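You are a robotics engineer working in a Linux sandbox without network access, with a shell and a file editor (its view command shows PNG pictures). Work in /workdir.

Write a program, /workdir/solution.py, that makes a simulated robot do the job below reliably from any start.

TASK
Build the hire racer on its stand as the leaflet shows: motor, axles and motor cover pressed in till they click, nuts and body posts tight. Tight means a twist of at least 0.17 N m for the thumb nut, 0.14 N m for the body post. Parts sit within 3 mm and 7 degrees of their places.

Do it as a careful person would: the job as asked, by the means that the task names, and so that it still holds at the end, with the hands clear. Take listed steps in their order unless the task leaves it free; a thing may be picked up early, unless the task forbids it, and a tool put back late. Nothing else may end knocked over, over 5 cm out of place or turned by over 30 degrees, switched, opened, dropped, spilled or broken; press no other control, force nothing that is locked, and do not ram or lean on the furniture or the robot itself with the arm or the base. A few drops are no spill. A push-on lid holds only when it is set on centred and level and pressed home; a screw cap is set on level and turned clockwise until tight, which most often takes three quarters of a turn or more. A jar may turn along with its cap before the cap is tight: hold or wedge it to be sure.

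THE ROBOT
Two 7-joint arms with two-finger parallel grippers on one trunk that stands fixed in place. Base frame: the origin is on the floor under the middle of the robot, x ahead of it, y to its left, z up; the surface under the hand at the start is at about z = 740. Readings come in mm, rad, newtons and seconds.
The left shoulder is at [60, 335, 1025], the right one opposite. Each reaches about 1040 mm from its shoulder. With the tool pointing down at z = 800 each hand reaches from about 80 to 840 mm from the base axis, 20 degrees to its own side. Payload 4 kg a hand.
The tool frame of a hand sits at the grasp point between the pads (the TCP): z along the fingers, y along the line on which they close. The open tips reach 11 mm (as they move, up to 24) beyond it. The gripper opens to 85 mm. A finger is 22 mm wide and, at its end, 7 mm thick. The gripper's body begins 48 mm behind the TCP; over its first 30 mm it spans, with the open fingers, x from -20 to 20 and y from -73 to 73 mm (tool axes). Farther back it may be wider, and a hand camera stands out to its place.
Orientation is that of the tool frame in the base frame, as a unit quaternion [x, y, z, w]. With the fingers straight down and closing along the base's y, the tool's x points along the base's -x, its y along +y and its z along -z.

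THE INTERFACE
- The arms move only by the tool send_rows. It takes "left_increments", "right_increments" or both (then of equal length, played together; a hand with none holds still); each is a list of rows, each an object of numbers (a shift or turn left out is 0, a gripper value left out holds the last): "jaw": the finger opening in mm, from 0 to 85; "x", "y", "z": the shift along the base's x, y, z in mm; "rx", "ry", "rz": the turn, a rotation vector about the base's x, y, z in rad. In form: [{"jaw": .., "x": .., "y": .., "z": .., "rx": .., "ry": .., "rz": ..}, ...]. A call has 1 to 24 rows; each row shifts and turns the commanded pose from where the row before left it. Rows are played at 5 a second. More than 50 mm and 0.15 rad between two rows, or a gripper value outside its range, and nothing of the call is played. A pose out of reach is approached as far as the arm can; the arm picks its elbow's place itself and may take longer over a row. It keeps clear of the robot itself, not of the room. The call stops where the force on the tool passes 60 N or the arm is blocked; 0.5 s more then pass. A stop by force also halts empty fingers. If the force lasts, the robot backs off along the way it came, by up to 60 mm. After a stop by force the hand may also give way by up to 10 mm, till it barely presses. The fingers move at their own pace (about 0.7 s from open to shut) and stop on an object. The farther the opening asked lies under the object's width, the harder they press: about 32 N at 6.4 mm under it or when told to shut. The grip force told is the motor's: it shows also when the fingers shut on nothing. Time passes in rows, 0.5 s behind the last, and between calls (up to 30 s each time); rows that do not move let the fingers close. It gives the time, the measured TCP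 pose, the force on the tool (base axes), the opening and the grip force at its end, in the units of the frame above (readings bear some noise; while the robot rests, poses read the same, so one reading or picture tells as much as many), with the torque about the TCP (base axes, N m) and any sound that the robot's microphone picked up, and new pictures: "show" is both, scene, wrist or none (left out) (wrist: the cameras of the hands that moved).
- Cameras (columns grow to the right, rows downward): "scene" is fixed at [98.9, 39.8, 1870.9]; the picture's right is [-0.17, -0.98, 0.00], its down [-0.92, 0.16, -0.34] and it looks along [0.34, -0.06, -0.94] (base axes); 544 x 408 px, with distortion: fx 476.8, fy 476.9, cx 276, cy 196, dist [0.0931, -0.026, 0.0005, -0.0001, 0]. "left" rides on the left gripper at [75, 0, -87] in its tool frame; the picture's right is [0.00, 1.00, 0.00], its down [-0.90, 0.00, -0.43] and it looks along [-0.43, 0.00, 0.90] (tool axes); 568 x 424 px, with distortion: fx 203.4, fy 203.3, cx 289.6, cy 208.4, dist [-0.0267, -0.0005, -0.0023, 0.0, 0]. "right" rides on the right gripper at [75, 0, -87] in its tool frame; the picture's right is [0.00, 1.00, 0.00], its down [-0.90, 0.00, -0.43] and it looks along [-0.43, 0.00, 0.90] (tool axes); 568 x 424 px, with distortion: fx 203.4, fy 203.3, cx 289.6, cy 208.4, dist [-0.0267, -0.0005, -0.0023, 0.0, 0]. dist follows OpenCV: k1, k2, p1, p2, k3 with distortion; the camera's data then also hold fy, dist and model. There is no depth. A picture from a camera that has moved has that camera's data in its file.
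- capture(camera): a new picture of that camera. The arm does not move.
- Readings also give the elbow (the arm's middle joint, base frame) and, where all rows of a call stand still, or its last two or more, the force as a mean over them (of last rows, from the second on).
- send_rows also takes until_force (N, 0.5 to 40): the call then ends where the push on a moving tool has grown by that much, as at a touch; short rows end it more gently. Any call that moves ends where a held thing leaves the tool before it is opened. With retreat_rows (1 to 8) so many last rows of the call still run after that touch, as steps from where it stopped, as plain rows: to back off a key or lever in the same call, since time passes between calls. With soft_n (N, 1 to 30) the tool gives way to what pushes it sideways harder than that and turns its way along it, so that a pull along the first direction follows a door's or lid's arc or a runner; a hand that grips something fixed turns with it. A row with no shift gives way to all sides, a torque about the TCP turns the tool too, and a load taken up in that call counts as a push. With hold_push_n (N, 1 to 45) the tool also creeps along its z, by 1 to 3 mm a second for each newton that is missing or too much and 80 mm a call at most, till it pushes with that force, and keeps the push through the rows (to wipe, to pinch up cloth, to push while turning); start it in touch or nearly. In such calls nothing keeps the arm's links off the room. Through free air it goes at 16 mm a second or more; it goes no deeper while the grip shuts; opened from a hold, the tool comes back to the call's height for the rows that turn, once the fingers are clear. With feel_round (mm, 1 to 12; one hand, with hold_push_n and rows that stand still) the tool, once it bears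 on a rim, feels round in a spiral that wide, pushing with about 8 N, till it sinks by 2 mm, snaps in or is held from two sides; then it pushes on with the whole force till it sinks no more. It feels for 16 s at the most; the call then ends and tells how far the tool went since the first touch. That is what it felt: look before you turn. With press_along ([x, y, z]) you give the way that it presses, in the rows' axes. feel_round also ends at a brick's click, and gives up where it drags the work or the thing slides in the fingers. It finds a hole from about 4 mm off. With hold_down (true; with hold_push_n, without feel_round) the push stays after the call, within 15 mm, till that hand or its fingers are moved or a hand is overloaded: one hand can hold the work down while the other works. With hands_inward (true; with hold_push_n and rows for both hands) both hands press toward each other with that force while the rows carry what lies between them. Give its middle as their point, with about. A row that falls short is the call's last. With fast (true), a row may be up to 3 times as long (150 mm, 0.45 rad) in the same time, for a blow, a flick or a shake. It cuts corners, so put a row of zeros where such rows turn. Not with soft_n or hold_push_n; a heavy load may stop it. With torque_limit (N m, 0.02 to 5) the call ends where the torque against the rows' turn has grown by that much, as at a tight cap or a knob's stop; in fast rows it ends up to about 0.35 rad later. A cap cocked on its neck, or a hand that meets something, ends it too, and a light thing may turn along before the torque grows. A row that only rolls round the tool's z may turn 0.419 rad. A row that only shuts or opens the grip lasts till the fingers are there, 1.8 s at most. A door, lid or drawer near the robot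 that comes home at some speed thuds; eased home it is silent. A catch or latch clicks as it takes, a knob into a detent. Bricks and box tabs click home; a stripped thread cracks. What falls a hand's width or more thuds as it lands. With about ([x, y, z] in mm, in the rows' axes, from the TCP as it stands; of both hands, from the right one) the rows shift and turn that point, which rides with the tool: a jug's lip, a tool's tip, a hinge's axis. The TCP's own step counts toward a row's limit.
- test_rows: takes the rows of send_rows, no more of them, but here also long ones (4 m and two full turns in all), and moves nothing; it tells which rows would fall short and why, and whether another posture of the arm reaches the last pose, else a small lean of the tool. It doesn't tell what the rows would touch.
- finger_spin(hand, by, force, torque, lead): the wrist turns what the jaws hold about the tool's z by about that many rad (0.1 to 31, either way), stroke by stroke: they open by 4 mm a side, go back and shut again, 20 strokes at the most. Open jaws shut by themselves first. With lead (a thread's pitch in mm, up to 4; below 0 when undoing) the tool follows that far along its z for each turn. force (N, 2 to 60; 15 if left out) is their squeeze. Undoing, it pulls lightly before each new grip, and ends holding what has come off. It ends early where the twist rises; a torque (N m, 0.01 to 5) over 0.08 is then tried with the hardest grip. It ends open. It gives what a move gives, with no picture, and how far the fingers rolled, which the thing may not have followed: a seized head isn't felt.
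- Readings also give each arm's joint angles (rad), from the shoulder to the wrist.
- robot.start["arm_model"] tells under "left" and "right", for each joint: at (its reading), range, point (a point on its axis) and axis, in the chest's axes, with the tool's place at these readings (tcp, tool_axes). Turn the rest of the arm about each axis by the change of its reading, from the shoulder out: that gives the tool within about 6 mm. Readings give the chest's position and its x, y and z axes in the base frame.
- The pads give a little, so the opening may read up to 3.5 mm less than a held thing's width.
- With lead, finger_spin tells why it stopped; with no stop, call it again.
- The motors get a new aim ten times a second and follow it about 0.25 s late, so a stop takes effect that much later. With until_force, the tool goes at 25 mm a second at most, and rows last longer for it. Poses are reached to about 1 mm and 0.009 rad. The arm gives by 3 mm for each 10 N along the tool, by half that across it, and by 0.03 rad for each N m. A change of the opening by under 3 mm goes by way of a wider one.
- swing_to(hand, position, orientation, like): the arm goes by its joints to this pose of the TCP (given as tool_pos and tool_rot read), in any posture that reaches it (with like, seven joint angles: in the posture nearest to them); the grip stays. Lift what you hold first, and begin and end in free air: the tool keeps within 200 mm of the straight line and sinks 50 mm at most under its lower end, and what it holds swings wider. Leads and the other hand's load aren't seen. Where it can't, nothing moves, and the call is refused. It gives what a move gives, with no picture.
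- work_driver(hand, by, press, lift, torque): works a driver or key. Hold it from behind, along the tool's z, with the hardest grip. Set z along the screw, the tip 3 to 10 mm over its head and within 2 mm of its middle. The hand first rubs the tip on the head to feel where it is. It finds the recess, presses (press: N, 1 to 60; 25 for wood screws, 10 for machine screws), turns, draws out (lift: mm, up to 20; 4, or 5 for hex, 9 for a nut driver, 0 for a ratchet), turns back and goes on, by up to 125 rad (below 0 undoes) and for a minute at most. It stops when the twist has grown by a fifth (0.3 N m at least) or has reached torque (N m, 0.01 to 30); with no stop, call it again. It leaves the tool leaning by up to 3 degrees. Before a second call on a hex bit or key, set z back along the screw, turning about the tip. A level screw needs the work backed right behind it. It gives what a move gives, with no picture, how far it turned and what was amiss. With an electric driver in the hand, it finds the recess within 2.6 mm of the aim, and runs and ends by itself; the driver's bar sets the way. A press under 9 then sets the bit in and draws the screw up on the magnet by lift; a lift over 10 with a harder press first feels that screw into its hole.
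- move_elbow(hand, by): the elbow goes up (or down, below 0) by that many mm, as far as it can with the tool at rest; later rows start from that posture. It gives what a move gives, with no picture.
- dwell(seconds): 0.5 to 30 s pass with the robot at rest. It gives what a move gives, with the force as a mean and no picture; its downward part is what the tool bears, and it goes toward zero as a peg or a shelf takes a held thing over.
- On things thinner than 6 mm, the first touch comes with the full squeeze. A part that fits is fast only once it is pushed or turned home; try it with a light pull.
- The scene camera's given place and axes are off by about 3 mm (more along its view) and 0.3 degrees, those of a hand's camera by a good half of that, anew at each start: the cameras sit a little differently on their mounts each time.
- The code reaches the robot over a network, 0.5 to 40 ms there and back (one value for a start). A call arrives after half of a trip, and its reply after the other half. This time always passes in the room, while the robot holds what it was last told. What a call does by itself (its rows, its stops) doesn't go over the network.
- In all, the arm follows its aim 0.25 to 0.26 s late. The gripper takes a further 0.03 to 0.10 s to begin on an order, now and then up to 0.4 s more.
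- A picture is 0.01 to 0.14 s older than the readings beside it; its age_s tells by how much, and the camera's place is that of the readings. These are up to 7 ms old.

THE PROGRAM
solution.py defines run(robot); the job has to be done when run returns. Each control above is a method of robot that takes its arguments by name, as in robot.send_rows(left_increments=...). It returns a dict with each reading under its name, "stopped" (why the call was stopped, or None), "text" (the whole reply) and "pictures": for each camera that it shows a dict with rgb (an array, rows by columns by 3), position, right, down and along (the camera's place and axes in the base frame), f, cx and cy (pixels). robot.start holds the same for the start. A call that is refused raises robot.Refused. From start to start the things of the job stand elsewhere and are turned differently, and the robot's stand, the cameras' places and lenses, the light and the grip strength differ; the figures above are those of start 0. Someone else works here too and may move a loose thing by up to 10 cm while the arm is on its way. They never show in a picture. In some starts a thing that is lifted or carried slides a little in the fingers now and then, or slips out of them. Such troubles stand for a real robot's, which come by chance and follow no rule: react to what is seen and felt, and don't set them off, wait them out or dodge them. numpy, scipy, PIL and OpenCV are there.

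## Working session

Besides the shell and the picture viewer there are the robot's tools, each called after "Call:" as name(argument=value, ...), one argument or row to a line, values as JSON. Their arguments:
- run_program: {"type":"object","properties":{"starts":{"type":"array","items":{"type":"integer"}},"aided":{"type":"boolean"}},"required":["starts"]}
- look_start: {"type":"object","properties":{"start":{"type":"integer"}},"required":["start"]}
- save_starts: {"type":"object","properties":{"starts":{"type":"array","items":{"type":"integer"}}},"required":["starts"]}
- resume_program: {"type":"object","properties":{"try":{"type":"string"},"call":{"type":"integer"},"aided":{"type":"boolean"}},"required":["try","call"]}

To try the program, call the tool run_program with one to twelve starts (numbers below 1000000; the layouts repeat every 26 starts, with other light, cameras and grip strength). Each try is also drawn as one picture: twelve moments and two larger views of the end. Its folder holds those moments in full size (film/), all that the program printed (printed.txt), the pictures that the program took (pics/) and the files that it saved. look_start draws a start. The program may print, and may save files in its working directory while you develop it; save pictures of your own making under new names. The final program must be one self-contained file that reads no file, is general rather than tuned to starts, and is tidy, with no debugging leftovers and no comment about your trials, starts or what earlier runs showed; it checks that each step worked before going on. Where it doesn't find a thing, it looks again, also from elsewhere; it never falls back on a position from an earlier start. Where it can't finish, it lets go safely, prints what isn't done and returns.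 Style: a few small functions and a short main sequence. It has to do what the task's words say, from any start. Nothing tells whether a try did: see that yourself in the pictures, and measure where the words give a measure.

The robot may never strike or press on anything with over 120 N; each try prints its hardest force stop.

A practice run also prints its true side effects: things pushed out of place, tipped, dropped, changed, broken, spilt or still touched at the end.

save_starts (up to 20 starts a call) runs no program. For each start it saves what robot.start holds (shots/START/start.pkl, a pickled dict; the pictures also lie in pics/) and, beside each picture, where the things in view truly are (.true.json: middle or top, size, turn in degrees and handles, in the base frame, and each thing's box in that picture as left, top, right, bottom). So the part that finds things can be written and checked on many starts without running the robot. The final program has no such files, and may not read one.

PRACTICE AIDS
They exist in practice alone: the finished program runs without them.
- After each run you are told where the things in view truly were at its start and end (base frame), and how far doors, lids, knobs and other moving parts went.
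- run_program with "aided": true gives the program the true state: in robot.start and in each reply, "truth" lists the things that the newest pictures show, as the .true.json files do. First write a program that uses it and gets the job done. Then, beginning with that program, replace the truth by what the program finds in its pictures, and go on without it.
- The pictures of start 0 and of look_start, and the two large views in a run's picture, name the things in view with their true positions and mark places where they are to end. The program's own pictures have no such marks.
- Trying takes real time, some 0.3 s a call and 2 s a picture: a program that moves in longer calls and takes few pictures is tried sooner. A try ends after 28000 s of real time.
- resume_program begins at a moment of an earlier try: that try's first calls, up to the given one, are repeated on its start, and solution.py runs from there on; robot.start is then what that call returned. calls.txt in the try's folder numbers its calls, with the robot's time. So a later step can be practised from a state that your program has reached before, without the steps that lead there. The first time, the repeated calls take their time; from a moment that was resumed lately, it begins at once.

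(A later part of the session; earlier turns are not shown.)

```bash
cd /workdir; cat src/50_bench.py src/25_kit.py
```

```text
# ---------------------------------------------------------------- the bench: what is where, and ways between

class Thing:
    """A loose part, its place on the car, and where it was last seen. sure is false once it has to be sought again."""

    def __init__(self, part):
        self.part, self.at, self.sure = part, None, False
        self.place = next(step[2] for step in STEPS if step[1] is part)


def lowered(hand, stops, target, load, scene):
    """The way through the stops in short steps, as low as there is room: what slips from the fingers hasn't far to fall."""
    def floor(at):
        below = shifted(at, -10 * UP)
        free = lowest(moved(below, load)) > TABLE + 28 and hand.reaches(below) and clearance(moved(below, load), scene, 16) >= 16
        return floor(below) if free else at[2, 3]

    poses = stops[:1] + [at for a, b in zip(stops, stops[1:]) for at in hand.path(a, b, 20)[1:]]
    floors, index = np.array([floor(at) for at in poses]), np.arange(len(poses))
    floors[[0, -1]] = np.maximum(floors[[0, -1]], (hand.at[2, 3], target[2, 3]))
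    floors = np.max(floors - 20 * np.maximum(0, np.abs(index - index[:, None]) - 1), 1)
    return [shifted(at, UP * min(0, z - at[2, 3])) for at, z in zip(poses, floors)]


class Bench:
    """Both hands and all that is known of the table. built lists (shape, pose in car axes)."""

    def __init__(self, robot):
        self.hands = [Hand(robot, side) for side in ("left", "right")]
        self.hand = self.hands[0]
        self.things = [Thing(part) for part in KIT]
        self.car = self.table = self.leaflet = None
        self.fixed, self.strangers, self.built = [], [], []

    def racer(self):
        return [(CHASSIS, self.car)] + moved(self.car, self.built)

    def scene(self, but=None):
        loose = [(thing.part.shape, thing.at) for thing in self.things if thing.sure and thing is not but]
        return [(LEAFLET, self.leaflet)] + self.fixed + self.strangers + self.racer() + loose

    def room(self, bodies, but=None, most=15.0):
        """The gap between these (shape, pose) and all else, the table too."""
        return clearance(bodies, self.scene(but), min(most, lowest(bodies) - TABLE + 2))

    def use(self, hand):
        """One hand works at a time; the other waits at its side."""
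        if hand is not self.hand:
            self.travel(self.hand, self.hand.home)
            self.hand = hand

    def travel(self, hand, target, jaw=None):
        """Go up, across and down, by the lowest way that keeps clear of everything."""
        self.use(hand)
        if apart(hand.at, target) < 6 and jaw is None:
            return hand.settle(target)
        if not self.gets_there(hand, target, jaw) or hand.twisted():
            hand.untwist()
            if not self.gets_there(hand, target, jaw):
                hand.missed.append(hand.span(target))
                raise Trouble(f"the {hand.side} hand can't reach that far")

    def gets_there(self, hand, target, jaw):
        load = hand.fingers(max(hand.width, jaw or 0))
        if hand.hold:
            part = hand.hold.thing.part
            load += [(part.shape, hand.hold.at)] + [(part.shape, hand.hold.at @ pose(-AERIAL_SLIDE * UP))] * (part is AERIAL)
        scene = self.scene() + [body for other in self.hands if other is not hand for body in moved(other.at, other.fingers())]
        far = np.linalg.norm((target - hand.at)[:2, 3]) > 100
        stops = self.route(hand, target, load, scene, (75, 100, 135, 180, 290) if far else (25, 50, 75, 100, 135, 180))
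        legs = [[stop] for stop in stops]
        if hand.hold and far and len(stops) > 1:
            poses = lowered(hand, stops, target, load, scene)
            legs = [poses[:1], poses[1:]]
        for index, leg in enumerate(legs + [[target]]):
            if index == 1 or apart(hand.at, leg[-1]) > 3:
                stopped = hand.go(leg[0], jaw=jaw if index == 1 else None, onward=leg[1:])
                if stopped:
                    raise Trouble(f"the {hand.side} hand didn't get through: {stopped}")
                if apart(hand.at, leg[-1]) > 20:
                    return False
        return True

    def route(self, hand, target, load, scene, heights):
        """The corners of a level way from above the hand to above the target, if need be in front of the leaflet."""
        best, best_gap = None, 3.0
        for height, behind in itertools.product(heights, (None, 0, -120)):
            ends = [hand.within_reach(shifted(at, UP * max(0, TABLE + height - lowest(moved(at, load))))) for at in (hand.at, target)]
            inner = [] if behind is None else [shifted(at, EX * (np.clip(at[0, 3], 330, self.leaflet[0, 3] + behind) - at[0, 3])) for at in ends]
            stops = [ends[0], *inner, ends[1]]
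            gap_ = 14.0
            for at in (at for a, b in zip(stops, stops[1:]) for at in hand.path(a, b, 20)):
                gap_ = clearance(moved(at, load), scene, gap_ if hand.reaches(at) else min(gap_, 4))
                if gap_ <= best_gap:
                    break
            if gap_ > best_gap:
                best, best_gap = [stops[0]] + [b for a, b in zip(stops, stops[1:]) if apart(a, b) > 0.1], gap_
            if best_gap >= 14:
                break
        if best is None:
            raise Trouble(f"the {hand.side} hand finds no free way")
        return best

    def view_from(self, hand, at):
        """A picture from this pose, or from as much higher as it takes to keep clear."""
        while self.room(moved(hand.within_reach(at), hand.fingers())) < 15:
            at = shifted(at, UP * 15)
        self.travel(hand, hand.within_reach(at))
        return hand.look()

    def free_places(self, part, near):
        """Places on the table with room round them, the nearest first."""
        spots = np.mgrid[200:800:25, -500:501:25].reshape(2, -1).T
        inside = (spots @ self.table.normals[:-2, :2].T - self.table.offsets[:-2]).max(1) < -35 - part.shape.radius / 2
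        spots = spots[inside & (spots[:, 0] < self.leaflet[0, 3] - 100)]
        for spot in sorted(spots, key=lambda spot: sum(np.linalg.norm(spot - at[:2, 3]) ** 2 for at in near)):
            yield shifted(ways_to_lie(part)[0], (*spot, 0))


def survey(hand, wrist):
    """Picture the hand's half of the table from above."""
    views = []
    for x, y in ((400, 420), (400, 150), (650, 150), (650, 420)):
        hand.go(hand.upright((x, y * hand.sign, 1040), wrist))
        views.append(hand.look())
    hand.go(hand.home)
    return views


def find_fixtures(bench, views):
    """Find the leaflet, the stand with the chassis, the table, and the rack with the aerial in it."""
    chart = Chart(views, (120, -780), (1150, 780))
    bench.leaflet = find_leaflet(chart)
    chart.explain([(LEAFLET, bench.leaflet)])
    car = chart.locate(JIG, ways_to_lie(JIG)[:1])
    if car is None:
        raise Trouble("the stand wasn't found")
    bench.table = chart.table_round(car[:3, 3])
    chart.blank_outside(bench.table)
    chart.explain([(JIG.shape, car)])
    rack = chart.locate(RACK, ways_to_lie(RACK)[:1])
    if rack is None:
        raise Trouble("the rack wasn't found")
    rack = max((rack, spun(rack, HALF)),
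               key=lambda at: refine(chart.best_views(AERIAL.shape, at @ SOCKET), AERIAL, at @ SOCKET, [(RACK.shape, at)])[1])
    bench.car, bench.fixed, bench.strangers = car, [(STAND, car), (RACK.shape, rack)], [(AERIAL.shape, rack @ SOCKET)]


def take_stock(bench, views):
    """Find all loose parts, and whatever else stands on the table."""
    chart = Chart(views, bench.table.low[:2], bench.table.high[:2])
    chart.blank_outside(bench.table)
    chart.known += bench.fixed
    chart.explain([(LEAFLET, bench.leaflet)] + bench.racer())
    for thing in bench.things:
        at = chart.locate(thing.part, ways_to_lie(thing.part), [bench.fixed[1][1] @ SOCKET] * (thing.part is AERIAL))
        thing.sure = at is not None
        if thing.sure:
            thing.at = at
            chart.explain([(thing.part.shape, at)])
    chart.explain(bench.fixed)
    bench.strangers = chart.strangers()


def calibrate(bench, hand, earlier):
    """Find how the camera sits on the hand, and the chassis with it, from four sides; correct its earlier views."""
    along = np.sign((hand.shoulder - bench.car[:3, 3]) @ bench.car[:3, 0])
    views = [bench.view_from(hand, hand.upright(apply(bench.car, (along * x, 0, 125)), wrist) @ pose((-35, 0, 0)))
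             for x, wrist in ((110, 2.3), (20, 0.8), (100, -0.8), (20, -2.3))]
    for reaches in ((5, 3, 2, 1.5), (1.5, 1.5)):
        car, share = fit(views, CHASSIS, bench.car, (5, 5, 0, 0, 0, 0.05), bench.fixed, reaches,
                         mount_slack=(2, 2, 2, 0.005, 0.005, 0.005))
        if share < 0.3:
            raise Trouble("the chassis doesn't show as expected")
        bench.car, hand.mount = car, inverse(views[0].tool) @ views[0].at
    for view in earlier:
        view.at = view.tool @ hand.mount
    return earlier + views


def look_round(bench, thing):
    """Find a part round where it was: from high up, and then from close by, to see which way up it lies."""
    views, thing.sure = [], False
    for wrists in ((-2, 0, 2), (2.3, 0.8, -0.8, -2.3)):
        x, y, z = apply(thing.at, thing.part.shape.middle)
        hand = min(bench.hands, key=lambda hand: hand.stretch(hand.upright((x, y, z))) - 100 * (hand is bench.hand))
        bench.travel(hand, hand.at, jaw=85)
        point, back = ((x, y, z + 50), 15) if views else ((x, y, TABLE + 170), 0)
        views += [bench.view_from(hand, hand.upright(point, wrist) @ pose(back * EX)) for wrist in wrists]
        at = find_fallen(views, thing.part, thing.at, bench.scene(thing), bench.table)
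        if at is None:
            break
        thing.at, thing.sure = at, True


def seek(bench, thing):
    """Look for a part round where it was, and then over the whole table."""
    if thing.at is not None:
        look_round(bench, thing)
    for wrist in (0.0, 2.7):
        if not thing.sure:
            bench.travel(bench.hand, bench.hand.home, jaw=85)
            take_stock(bench, [view for hand in bench.hands for view in survey(hand, wrist)])
            if thing.sure:
                look_round(bench, thing)
    if not thing.sure:
        raise Trouble(f"the {thing.part.name} wasn't found")


# ---------------------------------------------------------------- the kit (car axes: x forward, y left, z up)

CARBON, WOOD, BLUE = (0.33, 0.33, 0.36), (0.95, 0.78, 0.55), (0.18, 0.42, 0.90)
GREY, STEEL, WHITE = (0.62, 0.62, 0.64), (0.68, 0.69, 0.71), (1.10, 1.10, 1.10)
DARK, TYRE, BLACK = (0.26, 0.27, 0.29), (0.22, 0.23, 0.25), (0.12, 0.12, 0.12)
SLATE, PALE, BRASS = (0.38, 0.39, 0.42), (0.80, 0.80, 0.80), (0.75, 0.58, 0.22)
RED, ORANGE, YELLOW = (0.95, 0.28, 0.22), (1.05, 0.51, 0.22), (0.95, 0.79, 0.30)
GREEN, TEAL, PURPLE = (0.42, 0.74, 0.30), (0.28, 0.62, 0.64), (0.48, 0.34, 0.66)
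DECK, PLANK = 33.0, 8.0
SIDES = (1, -1)


def mirrored(half):
    return half + [(x, -y) for x, y in half[::-1]]


def rounded(dx, dy):
    return mirrored([(-dx / 2, dy / 2 - 2), (2 - dx / 2, dy / 2), (dx / 2 - 2, dy / 2), (dx / 2, dy / 2 - 2)])


def hole(x, y, diameter, z, colour):
    return rod(x, y, diameter, z, z + 0.02, colour)


def casing(dx, dy, height, colour):
    """A box that narrows to its foot."""
    foot, body = block(0, 0, dx - 3, dy - 3, 0, height, colour), block(0, 0, dx, dy, 5, height - 0.7, colour)
    return [Solid(foot.low, body.low, colour), body]


def chassis_solids():
    plates = ([(-165, 31), (-90, 31)], [(-90, 31), (-74, 66), (-26, 66), (-16, 56)], [(-16, 56), (81, 56), (92, 35)],
              [(92, 35), (126, 35)], [(126, 35), (134, 49), (165, 41)])
    solids = [prism(mirrored(half), DECK - 3, DECK, CARBON) for half in plates]
    solids += [block(-110, 0, 20, 44, DECK, DECK + 0.6, GREY),
               rod(60, -43, 13, DECK, 50.5, GREY), hole(60, -43, 5.7, 50.5, BLACK)]
    for s in SIDES:
        walls = [(-163, -154.5, 71.5), (-154.5, -139.5, 46.3)]
        walls += [(-139.5, -92, 71.5)] if s > 0 else [(-139.5, -113.7, 71.5), (-113.7, -106.3, 47.7), (-106.3, -92, 71.5)]
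        solids += [block((a + b) / 2, s * 29.1, b - a, 3.9, DECK, top, BLUE) for a, b, top in walls]
        solids += [block(-110 + t * 20.4, s * 19, 2.5, 10, DECK, 53.6, GREY) for t in SIDES]
        solids += [rod(-127, s * 29.2, 4, 71.5, 77.7, STEEL), rod(148, s * 30, 6, DECK, 62.5, STEEL),
                   rod(-50, s * 59.5, 8.4, DECK, 56, BLUE), rod(-50, s * 59.5, 5, 56, 74, STEEL),
                   rod(108, s * 24, 10.6, DECK, 45, BLUE), rod(108, s * 24, 5, 45, 59.8, STEEL)]
    for x, y, dx, dy, arm in ((-50, 0, 48, 97, 7), (16, 29, 37, 33, 7), (16, -31, 35, 25, 6.5),
                              (62, 43, 22, 17, 4.5), (72, 0, 21, 41, 6.5)):
        for s, t in itertools.product(SIDES, SIDES):
            solids += [block(x + s * (dx + 3) / 2, y + t * (dy - arm) / 2, 3, arm, DECK, 40.3, GREY),
                       block(x + s * (dx - arm) / 2, y + t * (dy + 3) / 2, arm, 3, DECK, 40.3, GREY)]
    return solids


def wheels(diameter, inner, outer):
    return [solid for s in SIDES for solid in (roller(diameter, s * inner, s * outer, TYRE),
                                               roller(40, s * (inner - 0.02), s * (outer + 0.02), (0.45, 0.45, 0.44)))]


CHASSIS = Shape(chassis_solids(), 2.0)
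STAND = Shape([block(0, 0, 356, 86, 0, PLANK, WOOD)] + [block(32, s * 60.5, 88, 8, 0, DECK + 0.5, WOOD) for s in SIDES]
              + [block(s * 169.5, 0, 8, 48, PLANK, DECK - 0.5, WOOD) for s in SIDES], 2.0)
LEAN = np.radians(28)
LEAFLET = Shape([Solid(*(np.array([(0, y, 0), (305 * np.sin(LEAN), y, 305 * np.cos(LEAN)), (170, y, 0)])
                         for y in (-212, 212)), WHITE)], 4.0)

# period: the turn after which a part is the same; pinches: (closing line, width, point between the pads);
# catch: for a part that clicks, the height over its seat below which it lies in the mouth of its catch
Part = namedtuple("Part", "name shape period pinches catch")
ALONG, ACROSS = EX, EY


def part(name, period, solids, pinches=(), catch=None):
    return Part(name, Shape(solids), period, pinches, catch)


JIG = part("chassis on its stand", WHOLE, STAND.solids + CHASSIS.solids)
SOCKET = pose((-78, 0, PLANK))
RACK = part("rack", WHOLE, [block(0, 0, 178, 48, 0, PLANK, WOOD), rod(0, 0, 13, 0, 18, (0.7, 0.56, 0.38)).moved(SOCKET)])
BATTERY = part("battery", HALF, casing(47, 96, 25, (0.50, 0.52, 0.57)), [(ALONG, 47, (0, y, 15)) for y in (0, 15, -15)])
MOTOR = part("motor", WHOLE,
             [roller(35.5, s * 16.3, s * 26, (0.18, 0.19, 0.24)) for s in SIDES]
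             + [roller(35.4, -16.3, 16.3, STEEL), roller(4, -37.5, -26, GREY), roller(19, -44.5, -37.5, BRASS)],
             [(ALONG, 35.5, (0, y, -3)) for y in (0, -12, 10)], catch=24)
REAR_AXLE = part("rear axle", WHOLE,
                 wheels(55, 55.2, 98.5) + [roller(12, -13.8, 13.8, BLUE), roller(5.6, -55, 55, TYRE), roller(52.6, -44, -38, PALE)]
                 + [roller(12.5, s * 26.4, s * 31.8, STEEL) for s in SIDES] + [roller(16.5, s * 31.8, s * 34.6, BLUE) for s in SIDES],
                 [(ALONG, 12, (0, 0, -2))], catch=18.5)
COVER = part("motor cover", HALF,
             [prism(rounded(62, 71), 0, 3, BLUE), block(0, 0, 26, 14, 3, 16, BLUE)] + [hole(0, s * 29.3, 4.6, 3, GREY) for s in SIDES],
             [(ACROSS, 16, (0, 0, 9.5)), (ALONG, 26, (0, 0, 9.5))], catch=4.5)
RECEIVER = part("receiver", HALF, casing(34, 24, 16, TEAL), [(ALONG, 34, (0, 0, 13.5)), (ACROSS, 24, (0, 0, 10))])
CONTROLLER = part("speed controller", HALF, casing(36, 32, 20, (0.92, 0.36, 0.35)), [(ALONG, 36, (0, 0, 14)), (ACROSS, 32, (0, 0, 14))])
TRANSPONDER = part("transponder", HALF, casing(21, 16, 15, YELLOW), [(ACROSS, 16, (0, 0, 13.5)), (ALONG, 21, (0, 0, 9))])
SERVO = part("servo", WHOLE, casing(20, 40, 26, PURPLE) + [rod(0, -9, 18.6, 28, 32, WHITE)],
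             [(ALONG, 20, (0, 0, 17)), (ACROSS, 40, (0, 0, 17))])
BRACE = part("battery brace", HALF,
             [prism(rounded(18, 136), 0, 4, SLATE), block(0, 0, 12, 46, 4, 14, SLATE)] + [hole(0, s * 59.6, 6, 4, GREY) for s in SIDES],
             [(ALONG, 12, (0, y, 10)) for y in (0, 10, -10, 20, -20)] + [(ACROSS, 46, (0, 0, 10))])
NUT = part("thumb nut", ROUND, [rod(0, 0, 23.6, 3, 14, RED), rod(0, 0, 14, 0, 3, RED), hole(0, 0, 5.2, 14, (0.35, 0.05, 0.05))],
           [(ACROSS, 24, (0, 0, 9.5))])
FRONT_AXLE = part("front axle", HALF,
                  wheels(51, 70, 96.3) + [block(0, 0, 16, 132, -5.8, 5.8, (0.70, 0.72, 0.79))]
                  + [hole(0, s * 24, 5.6, 5.8, DARK) for s in SIDES],
                  [(ALONG, 16, (0, y, 0)) for y in (0, 15, -15)] + [(UP, 11.6, (0, 0, 0))], catch=10)
BUMPER = part("bumper", WHOLE,
              [prism(mirrored([(-18, 64), (6, 64), (17.3, 50), (23.5, 24)]), 0, 20, ORANGE)]
              + [hole(0, s * 30, 7, 20, (0.45, 0.14, 0.02)) for s in SIDES],
              [(ALONG, 41.5, (2.75, y, 15.5)) for y in (0, 15, -15)])
POST = part("body post", ROUND, [rod(0, 0, 19.4, 0, 18, DARK), rod(0, 0, 7, 18, 62, DARK), rod(0, 0, 18.8, 48, 50, DARK)],
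            [(ACROSS, 19.4, (0, 0, z)) for z in (9.5, 14)])
AERIAL = part("aerial", ROUND, [rod(0, 0, 4.6, 0, 98, GREEN), rod(0, 0, 6, 98, 110, BLACK)], [(ACROSS, 4.6, (0, 0, 60))])
AERIAL_SLIDE = 28.0  # how far it can slide in the fingers till its cap stops it

# the biggest things first, as they are sought in this order
KIT = (REAR_AXLE, FRONT_AXLE, BATTERY, BUMPER, COVER, MOTOR, BRACE, CONTROLLER, SERVO, RECEIVER, TRANSPONDER,
       NUT, NUT, POST, POST, AERIAL)
LABELLED = (BATTERY, CONTROLLER, SERVO, RECEIVER, TRANSPONDER)


def pad(width):
    """The place between the pads, 5 mm behind their tips, in the tool frame; the tips advance as the fingers close."""
    return pose((0, 0, np.sqrt(57.5 ** 2 - (width / 2 - 5.5) ** 2) - 38))


@functools.lru_cache(maxsize=None)
def gripper(width):
    """The hand with its camera and wrist, in the tool frame."""
    tip, y = pad(width)[2, 3] + 5, width / 2
    solids = [block(0, 0, 74, 84, -135, -62, BLACK), block(0, 0, 40, 60, -62, -48, BLACK),
              block(72, 0, 72, 56, -130, -74, BLACK), rod(0, 0, 96, -360, -135, BLACK)]
    for s in SIDES:
        finger = block(0, s * (y + 3.5), 22, 7, tip - 38, tip, BLACK)
        back = block(0, s * (y + 8), 15, 2, tip - 20, tip - 8, BLACK)
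        heel = block(0, s * (y + 15), 27, 28, tip - 56, tip - 42, BLACK)
        knuckle = block(0, s * (32 + y / 5), 40, 62, -95, -78, BLACK)
        solids += [finger, Solid(heel.high, back.high, BLACK), heel, Solid(knuckle.high, heel.low, BLACK)]
    return Shape(solids, 4.0)
```

```bash
cd /workdir; cat src/60_grasp.py
```

```text
# ---------------------------------------------------------------- picking up and putting down

Grasp = namedtuple("Grasp", "hand thing tool grip width opening end")
LEANS = np.radians([0, 12, -12, 22, -22, 30, -30, 38, -38, 45, -45, 58, -58])
DODGES = ((0, 0), (0, 3.8), (0.15, 0), (-0.15, 0), (0.27, 0), (-0.27, 0))


class Hold:
    """A thing in the fingers: their opening, its pose in the tool frame, and its outline as the camera saw it."""

    def __init__(self, thing, width, at, seen):
        self.thing, self.width, self.at, self.seen = thing, width, at, seen


def pinched(tool, at, grip, width):
    """Where a part at that pose lies in the tool frame once the fingers have centred it and set it square."""
    shift, turn = gap(np.eye(4), inverse(tool @ pad(width)) @ at @ grip)
    return pad(width) @ pose(shift * (1, 0, 1), turn * (0, 1, 0)) @ inverse(grip)


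def opening_at(bench, tool, width, thing):
    """The opening that leaves the fingers most room at this pose, and that room."""
    best = (width + 6, -np.inf)
    for margin in (8, 5.5, 3.5, 2.2):
        if best[1] < margin - 1:
            room = bench.room(moved(tool, [(gripper(round(width + 2 * margin)), np.eye(4))]), thing, margin - 1)
            best = max(best, (width + 2 * margin, room), key=lambda option: option[1])
    return best


def spare_pinches(part, at):
    """For a part that doesn't stand upright: across its whole size along each axis, above its middle."""
    if at[2, 2] > 0.9:
        return []
    if part is AERIAL:
        return [(ACROSS, 4.6, (0, 0, z)) for z in (85, 35, 12)]
    size = part.shape.high - part.shape.low
    point = np.clip(25 * at[2, :3], *np.outer((-1, 1), np.maximum(size / 2 - 7, 0)))
    return [(line, size @ line, part.shape.middle + point * (1 - line)) for line in np.eye(3) if size @ line < 73]


def pinches(thing, leaning):
    """Every way to take the thing: a first cost, the tool's pose, the pads' pose on the part and the width.

    A leaning hand may also stay a little shy, or swerve: sideways on a round part, and by rolling on any other.
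    The finger tips keep off the table, but they have to touch it for an aerial that lies there.
    """
    part = thing.part
    floor, most_sunk = (TABLE - 0.5, 10) if part is AERIAL else (TABLE + 2, 5)
    for rank, (closing, width, point) in enumerate(part.pinches + spare_pinches(part, thing.at)):
        yaws = np.arange(0, HALF, ROUND) if part.period == ROUND and not closing[2] else [0]
        for line in (sign * (thing.at @ pose(turn=UP * yaw))[:3, :3] @ closing for sign in SIDES for yaw in yaws):
            if abs(line[2]) > (0.3 if len(yaws) > 1 else 0.72):
                continue
            down = unit(line * line[2] - UP)
            steepest = pose(apply(thing.at, point), np.c_[np.cross(line, down), line, down])
            for lean, (swerve, shy) in itertools.product(LEANS, DODGES) if leaning else [(0, (0, 0))]:
                pads = steepest @ pose(turn=EY * lean)
                dodge = pose(EX * 22 * swerve) if part.period == ROUND else pose(turn=EX * swerve)
                tool = shifted(pads, UP * shy) @ dodge @ inverse(pad(width))
                sunk = floor - lowest(moved(tool, [(gripper(round(width)), np.eye(4))]))
                if sunk < most_sunk:
                    cost = 1.5 * rank + 6 * np.arccos(min(1, -tool[2, 2])) + 20 * abs(swerve) + shy + 10 * max(0, abs(line[2]) - 0.3)
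                    yield cost, shifted(tool, UP * max(0, sunk)), inverse(thing.at) @ pads, width


def room_to_leave(bench, tool, width, thing):
    """The room for the fingers at this pose, both while they hold the thing and once they have opened."""
    return min(opening_at(bench, tool, width, thing)[1], bench.room(moved(tool, [(gripper(round(width)), np.eye(4))]), thing, 3))


def end_cost(bench, hand, thing, held, width, end):
    """The cost of leaving a held thing at that pose."""
    tool = end @ inverse(held)
    strain = hand.strain(tool)
    if np.isinf(strain):
        return strain
    room = room_to_leave(bench, tool, width, thing)
    return np.inf if room < -1 else strain + max(0, 3 - room)


def holds_well(part, held, width):
    """Whether both pads, and nothing else of the fingers, meet a part that lies so in the tool frame."""
    x, z = np.mgrid[-10:11:2, -14:5:2].reshape(2, -1)
    pads = [apply(inverse(held) @ pad(width), np.c_[x, np.full(len(x), side * (width / 2 - 1.8)), z]) for side in SIDES]
    return (all(part.shape.distance(points, 1) < 0 for points in pads)
            and clearance([(gripper(round(width + 3)), np.eye(4))], [(part.shape, held)], 1) >= 0)


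def access(bench, thing, tool, grip, width):
    """The opening with which the fingers get round the thing at this pose, and the cost of a tight squeeze."""
    if not holds_well(thing.part, pinched(tool, thing.at, grip, width), width):
        return width, np.inf
    opening, room = opening_at(bench, tool, width, thing)
    fingers = [(gripper(round(opening)), np.eye(4))]
    free = (room >= 1 and all(bench.room(moved(tool @ pose((0, 0, -back)), fingers), thing, 1) >= 1 for back in (15, 30, 50))
            and bench.room(moved(tool, [(gripper(round(width)), np.eye(4))]), thing, 1) > -0.5
            and clearance(moved(tool, fingers), [(thing.part.shape, thing.at)], 0.5) >= 0)
    return opening, 1.5 * max(0, 5 - room) if free else np.inf


def plan_grasp(bench, thing, choices, leaning=False):
    """The easiest grasp from which the same hand can leave the thing at a pose from one of these lists, or None."""
    ways = list(pinches(thing, leaning))
    options = sorted(((way[0] + hand.strain(way[1]) + 2 * (hand is not bench.hand), index, hand)
                      for index, way in enumerate(ways) for hand in bench.hands), key=lambda option: option[0])
    access_to = functools.cache(lambda index: access(bench, thing, *ways[index][1:]))
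    best, best_cost = None, np.inf
    for ends in itertools.takewhile(lambda _: best is None, choices):
        for cost, index, hand in itertools.takewhile(lambda option: option[0] < best_cost, options):
            _, tool, grip, width = ways[index]
            held = pinched(tool, thing.at, grip, width)
            reached = sorted((end for end in ends if end[2, :3] @ held[2, :3] < -0.45 and np.isfinite(hand.strain(end @ inverse(held)))),
                             key=lambda end: abs(hand.wrist(end @ inverse(held)) - hand.wrist(tool)))
            opening, squeeze = access_to(index) if reached else (width, np.inf)
            for end in itertools.takewhile(lambda _: cost + squeeze < best_cost, reached[:6]):
                total = cost + squeeze + end_cost(bench, hand, thing, held, width, end)
                if total < best_cost - 0.5:
                    best, best_cost = Grasp(hand, thing, tool, grip, width, opening, end), total
    return best


def plan_direct(bench, thing):
    """A grasp that takes the thing straight to its seat: only from lying true, and with the hand upright."""
    seats = [[spun(bench.car @ pose(thing.place), turn) for turn in np.arange(0, WHOLE, thing.part.period)]]
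    if thing.part is AERIAL:
        return plan_grasp(bench, thing, seats) or plan_grasp(bench, thing, seats, leaning=True)
    if thing.at[2, 2] > 0.9 and apart(flattened(thing.part, thing.at), thing.at) < 1:
        return plan_grasp(bench, thing, seats)
    return None


def good_places(bench, thing):
    """Lists of poses, each at one free place, from which the thing can go straight to its seat."""
    was, taken = thing.at, bench.scene(thing) + [(step[1].shape, bench.car @ pose(step[2])) for step in STEPS]
    for spot in bench.free_places(thing.part, [was, bench.car @ pose(thing.place)]):
        poses = []
        for at in (spun(spot, yaw_of(bench.car) + turn) for turn in np.arange(0, WHOLE, HALF / 4)):
            if clearance([(thing.part.shape, at)], taken, 32) >= 32:
                thing.at = at
                poses += [at] if (poses and thing.part in (NUT, POST)) or plan_direct(bench, thing) else []
                thing.at = was
        if poses:
            yield poses


def halfway_places(bench, thing):
    """Lists of poses, each out in the open: so that the thing tips onto its foot, else on a side, else turned as it is."""
    def rights_itself(at):
        corners = apply(at, shape.corners)
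        return (corners[corners[:, 2].argmin()] - corners.mean(0))[:2] @ unit(at[:2, 2]) > 3

    def crowding(spot):
        return np.linalg.norm(gap(spot, bench.car)[0]) / 8 - clearance([(NUT.shape, spot)], scene, 130)

    part, shape, scene = thing.part, thing.part.shape, bench.scene(thing)
    spots = sorted((spot for spot in bench.free_places(NUT, []) if apart(spot, pose(thing.at[:3, 3])) > 60), key=crowding)[:60:8]
    tipped = [pose(turn=axis * np.radians(angle)) for axis in (EX, -EX, EY, -EY) for angle in (45, 75)]
    on_side = ways_to_lie(part)[1:-1] if thing.at[2, 2] < -0.3 else []
    if part.period == ROUND:
        on_side = [at @ pose(turn=UP * roll) for at in on_side for roll in np.arange(0, WHOLE, HALF / 4)]
    for rests in (list(filter(rights_itself, tipped)), on_side, [flattened(part, thing.at)]):
        rests = [shifted(at, UP * (TABLE - lowest([(shape, at)])) - apply(at, shape.middle) * (1, 1, 0)) for at in rests]
        for spot in spots:
            poses = [level(*spot[:2, 3], 0, yaw) @ rest for rest in rests for yaw in np.arange(0, WHOLE, HALF / 4)]
            yield [at for at in poses if clearance([(shape, at)], scene, 25) >= 25]


def plan_aside(bench, thing):
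    """A grasp, with the hand leaning if need be, that takes the thing to a better place or turns it more upright."""
    places = itertools.chain(itertools.islice(good_places(bench, thing), 0, 30, 3), halfway_places(bench, thing))
    grasp = plan_grasp(bench, thing, places, leaning=True)
    if grasp:
        return grasp
    seek(bench, thing)
    raise Trouble(f"there is no way to take the {thing.part.name}")


def close_views(bench, hand, tool, count, jaw=None):
    """Pictures of what the fingers would hold at this pose."""
    offsets = [(-60, 20, -65), (-10, -20, -70), (-60, -20, -65), (-10, 20, -70), (25, 0, -80), (-30, 0, -120), (0, 0, -100), (0, 0, -150)]
    poses = [at for at in (tool @ pose(offset) for offset in offsets)
             if hand.reaches(at) and bench.room(moved(at, hand.fingers(jaw))) >= 12]
    views = []
    for at in poses[:count]:
        bench.travel(hand, at, jaw if not views else None)
        views.append(hand.look())
    return views


def confirm(bench, grasp):
    """Look at the thing from close by, and seek it if it has gone. True if it was about where expected."""
    thing, was = grasp.thing, grasp.thing.at
    views, others = close_views(bench, grasp.hand, grasp.tool, 2, grasp.opening), bench.scene(thing)
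    found = [refine(views, thing.part, spun(was, turn), others) for turn in np.arange(0, thing.part.period, HALF / 2)]
    thing.at, share = max(found, key=lambda option: option[1] + 0.03 * (option is found[0]))
    if share < 0.42:
        thing.at = was
        seek(bench, thing)
    return share >= 0.42 and np.linalg.norm(gap(was, thing.at)[0]) < 15


def way_in(bench, tool, bodies, thing):
    """The nearest pose back along the fingers where these bodies on the tool stand free."""
    poses = [tool @ pose((0, 0, -back)) for back in (30, 45, 60, 75, 90)]
    return next((at for at in poses if bench.room(moved(at, bodies), thing, 8) >= 8), poses[-1])


def reach_in(bench, hand, tool, opening, thing=None):
    """Bring the open fingers gently down round something."""
    above = way_in(bench, tool, hand.fingers(opening), thing)
    bench.travel(hand, above, opening)
    hand.settle(above, 1.5)
    hand.go(tool, 5, until_force=5)
    if apart(hand.at, tool) > 4:
        hand.go(above, 10)
        raise Trouble("the fingers met something on their way down")
    hand.settle(tool)


def way_out(bench, hand):
    """The level shift that frees a held part from under the chassis or from beside something else."""
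    thing = hand.hold.thing
    bodies, scene = moved(hand.at, [(thing.part.shape, hand.hold.at)]), bench.scene(thing)

    def room(shift, heights):
        return min(clearance(moved(pose(shift + UP * height), bodies), scene, 3) for height in heights)

    ways = [np.array((np.cos(angle), np.sin(angle), 0)) for angle in np.arange(0, WHOLE, HALF / 6)]
    shifts = [np.zeros(3)] + [way * length for length in (4, 8, 14, 22, 32, 45, 60) for way in ways]
    tight = min(2, room(shifts[0], [3]) - 0.5)
    return next((shift for shift in shifts if room(shift, range(12, 60, 6)) >= 2.5 and room(shift / 2, [3]) >= tight
                 and room(shift, [3]) >= tight and bench.room(moved(shifted(hand.at, shift + 3 * UP), hand.fingers()), thing) > 0.5), shifts[0])


def pick_up(bench, grasp):
    hand, thing = grasp.hand, grasp.thing
    reach_in(bench, hand, grasp.tool, grasp.opening, thing)
    hand.jaw(0)
    if abs(hand.width - grasp.width) > 3.5:
        thing.sure = False
        raise Trouble(f"the fingers missed the {thing.part.name}")
    view = hand.look()
    held = pinched(view.tool, thing.at, grasp.grip, grasp.width)
    hand.hold = Hold(thing, hand.width, held, as_seen(view, thing.part.shape, view.tool @ held, bench.scene(thing)))
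    thing.sure = False
    shift = np.zeros(3) if thing.part is AERIAL else way_out(bench, hand)
    if shift.any():
        hand.go(shifted(hand.at, 3 * UP), 3)
        hand.go(shifted(hand.at, shift), 5, until_force=6)
    if hand.go(hand.within_reach(shifted(hand.at, 30 * UP)), 5, until_force=10):
        raise Trouble(f"the {thing.part.name} caught on something")


def follow_aerial(hold, view, pivot):
    """The aerial's sides show no slide, so go by where its green begins and ends."""
    def near_side(at, heights):
        return view.project(apply(view.tool @ at, np.outer(heights, UP)) + 2.3 * view.tool[:3, 0])

    def slid(step):
        return hold.at @ pivot @ pose(turn=EY * step[1] / 10) @ pose(UP * step[0] * 10) @ inverse(pivot)

    pixels = near_side(hold.at, np.arange(-60, 125, 0.25))
    red, green, blue = cv2.blur(view.sample(pixels + np.outer((-0.7, 0, 0.7), (1, 0))[:, None]).mean(0), (1, 5)).T
    surplus = green - np.maximum(red, blue)
    nearby = maximum_filter1d(surplus * (surplus > 0.3 * (green + 5)), 49)
    rows = pixels[(nearby > 0) & (surplus > nearby / 2), 1]
    if not len(rows):
        raise Trouble("the aerial doesn't show in the fingers")

    def residuals(step):
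        return near_side(slid(step), (0.5, 97))[:, 1] - rows[[0, -1]]

    if (np.abs(residuals((0, 0))) > (1.5, 4)).any():
        found = least_squares(residuals, (0, 0)).x
        if np.abs(found).max() > 5:
            raise Trouble("the aerial has shifted in the fingers")
        hold.at = slid(found)


def follow_slide(hold, view, others):
    """Compare the held part with its picture at the grip, and take up any slide or tipping between the pads."""
    at, pivot = view.tool @ hold.at, inverse(hold.at) @ pad(hold.width)
    if hold.thing.part is AERIAL:
        return follow_aerial(hold, view, pivot)

    def trial(slide, tip):
        start = at @ pivot @ pose(UP * slide, EY * tip) @ inverse(pivot)
        found, share = fit([view], hold.seen, start, (1.5, 0.3, 4, 0.005, 0.08, 0.005), others, (4, 2, 1.5), pivot)
        shift, turn = gap(np.eye(4), inverse(at @ pivot) @ found @ pivot)
        return share - 0.02 * np.linalg.norm((shift[0], shift[2] / (3 if shift[2] > 0 else 1), turn[1] * 20)), found

    still = fit([view], hold.seen, at, (0.1, 0.3, 0.1, 0.003, 0.001, 0.003), others, (1.5,), pivot)[1]
    if still < 0.7:
        share, found = max((trial(*start) for start in itertools.product((0, 4, 8), (0, 0.1, -0.1, 0.22, -0.22))), key=lambda t: t[0])
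        if max(share, still) < 0.3:
            raise Trouble(f"the {hold.thing.part.name} has shifted in the fingers")
        if share > still + 0.1:
            hold.at = inverse(view.tool) @ found


def let_go(bench, hand):
    """Open the fingers as far as there is room, and draw them back."""
    hold, hand.hold = hand.hold, None
    hand.jaw(min(85, opening_at(bench, hand.at, hand.width, hold and hold.thing)[0]))
    hand.go(hand.within_reach(hand.at @ pose((0, 0, -50))), 15)


def put_down(bench, hand, place):
    hold, thing = hand.hold, hand.hold.thing
    bench.travel(hand, shifted(place, 30 * UP) @ inverse(hold.at))
    try:
        follow_slide(hold, hand.look(), bench.scene())
    except Trouble:
        hand.hold = hold if hand.width > 1 else None
    tool = place @ inverse(hold.at)
    hand.go(shifted(tool, 15 * UP))
    hand.go(shifted(tool, -5 * UP), 2, until_force=4)
    thing.at = flattened(thing.part, hand.at @ hold.at)
    let_go(bench, hand)
    thing.sure = True


def set_aside(bench, thing):
    """Move a thing to a better place; one that was lying over has to be looked at afresh."""
    grasp, upright = plan_aside(bench, thing), thing.at[2, 2] > 0.9
    pick_up(bench, grasp)
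    put_down(bench, grasp.hand, grasp.end)
    if not upright:
        seek(bench, thing)


def in_the_way(bench, thing, part, place):
    """Whether the part would meet the thing on its way into its seat, or shut it in once there."""
    room = clearance([(part.shape, bench.car @ pose(place))], [(thing.part.shape, thing.at)], 30)
    if room < 8 or room >= 30:
        return room < 8
    bench.built.append((part.shape, pose(place)))
    grasp = plan_direct(bench, thing)
    bench.built.pop()
    return grasp is None or grasp.opening < grasp.width + 10


def make_room(bench, part, place):
    for thing in bench.things * 2:
        if thing.sure and thing.part is not part and in_the_way(bench, thing, part, place):
            if confirm(bench, plan_aside(bench, thing)):
                set_aside(bench, thing)


def fetch(bench, part, place):
    """Get such a part into a hand that can take it to its seat, by way of a better place if need be."""
    make_room(bench, part, place)
    things = [thing for thing in bench.things if thing.part is part]
    for thing in things:
        thing.place = place
    for _ in range(10):
        thing = min(things, key=lambda thing: (not thing.sure, not (thing.sure and plan_direct(bench, thing))))
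        if not thing.sure:
            seek(bench, thing)
        elif confirm(bench, plan_direct(bench, thing) or plan_aside(bench, thing)):
            grasp = plan_direct(bench, thing)
            if grasp:
                pick_up(bench, grasp)
                return grasp.hand, pose(place, UP * (yaw_of(grasp.end) - yaw_of(bench.car)))
            set_aside(bench, thing)
    raise Trouble(f"the {part.name} couldn't be fetched")
```

```bash
cd /workdir; cat src/70_build.py src/90_main.py
```

```text
# ---------------------------------------------------------------- building

PROBES = ((0, 0), (1, 0), (-1, 0), (0, 0), (2, 0), (-2, 0), (0, 1.2), (0, -1.2), (3, 0), (-3, 0))
STROKE = 2 * WRIST_RANGE


def follow_car(bench, view, others):
    """The chassis has a little play on its stand: take up where it is now."""
    for slack, reaches in (((1, 1, 0, 0, 0, 0.01), (2.5, 1.5)), ((8, 8, 0, 0, 0, 0.05), (12, 6, 3, 1.5))):
        car, share = fit([view], CHASSIS, bench.car, slack, others, reaches)
        if share > 0.3:
            bench.car = car
            return


def off_seat(bench, hand, seat):
    """Where the held part is, as seen from its seat."""
    return (inverse(bench.car @ seat) @ hand.at @ hand.hold.at)[:3, 3]


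def take_aim(bench, hand, hover):
    """Look how the part sits in the fingers and how the chassis stands. The dark brace shows only against the table."""
    hold, part = hand.hold, hand.hold.thing.part
    bench.travel(hand, hand.within_reach(hover @ pose(55 * EX * (part is BRACE))))
    view = hand.look()
    follow_slide(hold, view, bench.scene())
    follow_car(bench, view, [(part.shape, view.tool @ hold.at)] + [body for body in bench.scene() if body[0] is not CHASSIS])


def work_in(bench, hand, seat, mouth):
    """Push the held part on for as long as it sinks, and feel round if it then still bears on a rim."""
    height, before = off_seat(bench, hand, seat)[2], np.inf
    while mouth < height < before - 2:
        hand.push(5)
        height, before = off_seat(bench, hand, seat)[2], height
    if height > mouth and hand.clicks < 1:
        hand.push(8, 3, feel_round=3)


def pushed_home(hand, part):
    """Push the held part down; one that has a catch must be heard to click."""
    for force in (20, 35) if part.catch else (6,):
        hand.push(force)
        if not part.catch or hand.clicks > 0:
            return True
    return False


def holds_fast(hand, weight):
    """Try the held part with a light pull; if it holds, the hand goes back."""
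    was = hand.at
    hand.settle(shifted(was, 5 * UP), 1.5)
    hand.send([STILL] * 3)
    fast = hand.load > weight + 1.8
    if fast:
        hand.go(was, 2)
    return fast


def insert(bench, hand, seat, mouth):
    """Lower the held part till it touches, work it past the mouth of its seat and push it home.

    It is offered time after time, with a slightly different aim.
    """
    hold, part = hand.hold, hand.hold.thing.part
    entry = next((height for height in range(50, 0, -1)
                  if clearance([(part.shape, bench.car @ shifted(seat, UP * height))], bench.racer(), 3) < 3), 0)
    hover = entry + 18 + AERIAL_SLIDE * (part is AERIAL)

    def aim(height, probe=(0, 0)):
        return bench.car @ shifted(seat, UP * height) @ inverse(hold.at) @ pose((*probe, 0))

    for probe in PROBES:
        take_aim(bench, hand, aim(hover))
        weight = hand.load
        if room_to_leave(bench, aim(0), hold.width, None) < -2:
            break
        for height in (hover,) * (part is BRACE) + (entry + 5, entry + 1):
            hand.go(aim(height, probe), 10)
        hand.go(aim(-3, probe), 1.5, until_force=3)
        if part not in (MOTOR, REAR_AXLE):
            work_in(bench, hand, seat, mouth)
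        *beside, height = off_seat(bench, hand, seat)
        if (hand.clicks > 0 or -6 < height <= mouth and np.hypot(*beside) < 4.5) and pushed_home(hand, part):
            return
        if off_seat(bench, hand, seat)[2] < 12 and holds_fast(hand, weight):
            return
        hand.go(shifted(hand.at, UP * (hover - off_seat(bench, hand, seat)[2])), 5)
    raise Trouble(f"the {part.name} won't go in")


def is_seated(bench, hand, part, tool, seat, proud=0.0):
    """Look at a part that was let go at its seat, and again from other sides if it doesn't seem to sit right."""
    others = [body for body in bench.scene() if body[0] is not part.shape]
    slack = (0.3, 0.3, 4, 0, 0, 0) if part in (NUT, POST) else (1.5, 1.5, 1.5, 0.04, 0.04, 0.03)
    for count in (1, 3):
        at, share = fit(close_views(bench, hand, tool, count), part.shape, bench.car @ seat, slack, others,
                        (8, 4, 2, 1.5) if part is AERIAL else (4, 2, 1.5))
        shift, turn = gap(seat, inverse(bench.car) @ at)
        if share > 0.25 and max(np.hypot(*shift[:2]), shift[2] - proud, 25 * np.linalg.norm(turn)) < 3:
            return True
    return False


def leave(bench, hand, thing, seat, proud=0.0):
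    """Let go of a part at its seat, make sure that it sits there, and note it as built."""
    tool, thing.at = hand.at, bench.car @ seat
    if thing.part is BUMPER:  # or the finger behind it would open against the front axle
        hand.go(shifted(tool, 2 * bench.car[:3, 0]))
    let_go(bench, hand)
    thing.sure = True
    if not (thing.part.catch and hand.clicks > 0 or is_seated(bench, hand, thing.part, tool, seat, proud)):
        thing.sure = False
        raise Trouble(f"the {thing.part.name} doesn't sit right")
    hand.clicks -= bool(thing.part.catch)
    bench.things.remove(thing)
    bench.built.append((thing.part.shape, seat))


def press_in(bench, part, place):
    """Set a part into its place and press it home."""
    hand, seat = fetch(bench, part, place)
    insert(bench, hand, seat, part.catch or 4.5)
    leave(bench, hand, hand.hold.thing, seat)


def press_on(bench, seat):
    """Press with the shut fingers on the middle of a built part."""
    point = (bench.car @ seat)[:3, 3] + UP * (pad(0)[2, 3] + 40)
    hand = min(bench.hands, key=lambda hand: hand.strain(hand.upright(point)) + (hand is not bench.hand))
    above = hand.upright(point, wrap(hand.wrist(level(*point, yaw_of(bench.car)) @ DOWN), HALF))
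    bench.travel(hand, above, jaw=0)
    hand.go(shifted(above, -35 * UP), 2, until_force=3)
    hand.push(20)
    hand.go(above, 10)


def secure_catches(bench):
    """While a click is missing, press on the parts with a catch, the last first, as far as the cover leaves them free."""
    for part, seat in ((part, seat) for shape, seat in bench.built[::-1] for part in KIT if part.shape is shape and part.catch):
        if sum(hand.clicks for hand in bench.hands) < 0:
            press_on(bench, seat)
        if part is COVER:
            break
    if sum(hand.clicks for hand in bench.hands) < 0:
        print("one catch wasn't heard to take")
    for hand in bench.hands:
        hand.clicks = 0


def wound_back(bench, hand, part, place):
    """The hand round a nut or post at its place, with the wrist ready for a whole stroke."""
    _, width, point = part.pinches[0]
    return hand.upright(apply(bench.car, place) + UP * (point[2] + 1 + pad(width)[2, 3]), -hand.sign * WRIST_RANGE)


def stroke(bench, hand, part, place, jaw, angle, step, torque):
    """Wind the wrist back, grip afresh and turn. True if the twist has risen to the torque."""
    hand.jaw(part.pinches[0][1] + 9)
    hand.turn(-WRIST_RANGE - hand.sign * (hand.roll + wrap(hand.wrist(hand.at) - hand.roll)))
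    hand.settle(wound_back(bench, hand, part, place), 1.2)
    hand.jaw(jaw)
    return "torque" in (hand.turn(angle, step, sink=angle / 8, torque_limit=torque) or "")


def run_down(bench, hand, part, place, strokes):
    """Spin a nut or post down its stud with a light grip."""
    for _ in range(strokes):
        if stroke(bench, hand, part, place, part.pinches[0][1] - 2, STROKE, 0.41, 0.08):
            break


def start_thread(bench, part, place, strokes):
    """Set a nut or post on its stud, turn it under a light push till the thread takes, and run it some way down."""
    hand, seat = fetch(bench, part, place)
    thing = hand.hold.thing
    seat = pose(place, UP * (yaw_of(wound_back(bench, hand, part, place) @ hand.hold.at) - yaw_of(bench.car)))
    insert(bench, hand, seat, 6.5)
    hand.turn(2, 0.14, hold_push_n=4)
    hand.turn(STROKE - 2, 0.3, hold_push_n=4, torque_limit=0.1)
    hand.hold = None
    run_down(bench, hand, part, place, strokes)
    leave(bench, hand, thing, pose(place), proud=5)


def tighten(bench, part, place, torque, strokes):
    """Run a nut or post home, turn it with the hardest grip till the twist has reached the torque, and then a little more."""
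    hand = min(bench.hands, key=lambda hand: hand.strain(wound_back(bench, hand, part, place)) + (hand is not bench.hand))
    reach_in(bench, hand, wound_back(bench, hand, part, place), part.pinches[0][1] + 9)
    run_down(bench, hand, part, place, strokes)
    if not any(stroke(bench, hand, part, place, 0, 2.3, 0.1, 1.08 * torque) for _ in range(10)):
        raise Trouble(f"the {part.name} won't tighten")
    stroke(bench, hand, part, place, 0, 1.1, 0.05, 1.6 * torque)
    tool = hand.at
    let_go(bench, hand)
    if not is_seated(bench, hand, part, tool, pose(place)):
        raise Trouble(f"the {part.name} isn't down")


def place_to_leave(bench, hand):
    """A free place for what the hand holds: a good one if it can reach one, else with the thing turned as it is."""
    hold, thing = hand.hold, hand.hold.thing
    now = flattened(thing.part, hand.at @ hold.at)
    as_held = ([shifted(now, (spot - now)[:3, 3] * (1, 1, 0))] for spot in bench.free_places(thing.part, [now]))
    for poses in itertools.chain(itertools.islice(good_places(bench, thing), 12), as_held):
        cost, index = min((end_cost(bench, hand, thing, hold.at, hold.width, at), index) for index, at in enumerate(poses))
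        if np.isfinite(cost) and clearance([(thing.part.shape, poses[index])], bench.scene(thing), 30) >= 30:
            return poses[index]
    raise Trouble(f"there is no place for the {thing.part.name}")


def empty_hand(bench):
    """What the working hand still holds goes back on the table. Returns the thing if it has fallen."""
    hand = bench.hand
    hold = hand.hold
    if hold and hand.width > 1.5:
        hold.width = hand.width
        hand.go(hand.within_reach(shifted(hand.at, 30 * UP)), 5)
        return put_down(bench, hand, place_to_leave(bench, hand))
    if hold:
        hold.thing.at = hand.at @ hold.at
    let_go(bench, hand)
    return hold and hold.thing


def recover(bench):
    """Get ready for a fresh start after a trouble."""
    fallen = empty_hand(bench)
    if fallen:
        seek(bench, fallen)


# ---------------------------------------------------------------- the job

NEAR_NUT, FAR_NUT, NEAR_POST, FAR_POST = (-50, 59.5, 62), (-50, -59.5, 62), (148, 30, 53), (148, -30, 53)
NUT_TORQUE, POST_TORQUE = 0.17, 0.14

# The leaflet's steps. One nut alone would tip the brace, so both are run most of the way down before either is tightened;
# tightening one then eases the other, so each is tightened twice.
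STEPS = [
    (press_in, BATTERY, (-50, 0, DECK)),
    (press_in, MOTOR, (-110, 0.8, 52)),
    (press_in, REAR_AXLE, (-147, 0.3, 54)),
    (press_in, COVER, (-127, 0, 71.5)),
    (press_in, RECEIVER, (16, -31, DECK)),
    (press_in, CONTROLLER, (16, 29, DECK)),
    (press_in, TRANSPONDER, (62, 43, DECK)),
    (press_in, SERVO, (72, 0, DECK)),
    (press_in, BRACE, (-50, 0, 58)),
    (start_thread, NUT, NEAR_NUT, 3),
    (start_thread, NUT, FAR_NUT, 3),
    (tighten, NUT, FAR_NUT, NUT_TORQUE, 2),
    (tighten, NUT, NEAR_NUT, NUT_TORQUE, 2),
    (tighten, NUT, FAR_NUT, NUT_TORQUE, 0),
    (tighten, NUT, NEAR_NUT, NUT_TORQUE, 0),
    (press_in, FRONT_AXLE, (108, 0, 52)),
    (press_in, BUMPER, (148, 0, DECK)),
    (start_thread, POST, NEAR_POST, 2),
    (tighten, POST, NEAR_POST, POST_TORQUE, 2),
    (start_thread, POST, FAR_POST, 2),
    (tighten, POST, FAR_POST, POST_TORQUE, 2),
    (press_in, AERIAL, (60, -43, DECK)),
]


def get_ready(bench):
    """Look over the table, from other sides again if need be, and set up both cameras."""
    for hand in bench.hands:
        hand.swing(hand.upright((400, 420 * hand.sign, 1040), 2.7))
    for wrist in (2.7, 0.0, -2.7):
        try:
            left, right = (survey(hand, wrist) for hand in bench.hands)
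            find_fixtures(bench, left + right)
            return take_stock(bench, calibrate(bench, bench.hands[1], right) + calibrate(bench, bench.hands[0], left))
        except Trouble as trouble:
            print(f"{trouble}; looking again")
            if bench.car is not None:
                bench.travel(bench.hand, bench.hand.home)
    raise Trouble("the work wasn't found")


def persist(bench, action, part, place, *more):
    """Do one step, starting it afresh after each trouble."""
    for hand in bench.hands:
        hand.missed = []
    for attempt in range(8):
        try:
            if attempt:
                recover(bench)
            secure_catches(bench)
            return action(bench, part, place, *more)
        except Trouble as trouble:
            print(f"{trouble}; trying again")
    raise Trouble(f"the {part.name} can't be fitted")


def stand_clear(bench):
    """End with empty fingers, well above the racer."""
    empty_hand(bench)
    bench.travel(bench.hand, bench.hand.within_reach(bench.hand.upright(apply(bench.car, 300 * UP))), jaw=85)


def run(robot):
    bench, todo = Bench(robot), list(STEPS)
    try:
        get_ready(bench)
        while todo:
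            persist(bench, *todo[0])
            todo.pop(0)
        secure_catches(bench)
        print("the racer is built")
    except (Trouble, robot.Refused) as trouble:
        print(f"{trouble}; not done: {', '.join(dict.fromkeys(step[1].name for step in todo))}")
    try:
        if bench.car is not None:
            stand_clear(bench)
    except (Trouble, robot.Refused) as trouble:
        print(f"the hand couldn't be cleared: {trouble}")
```

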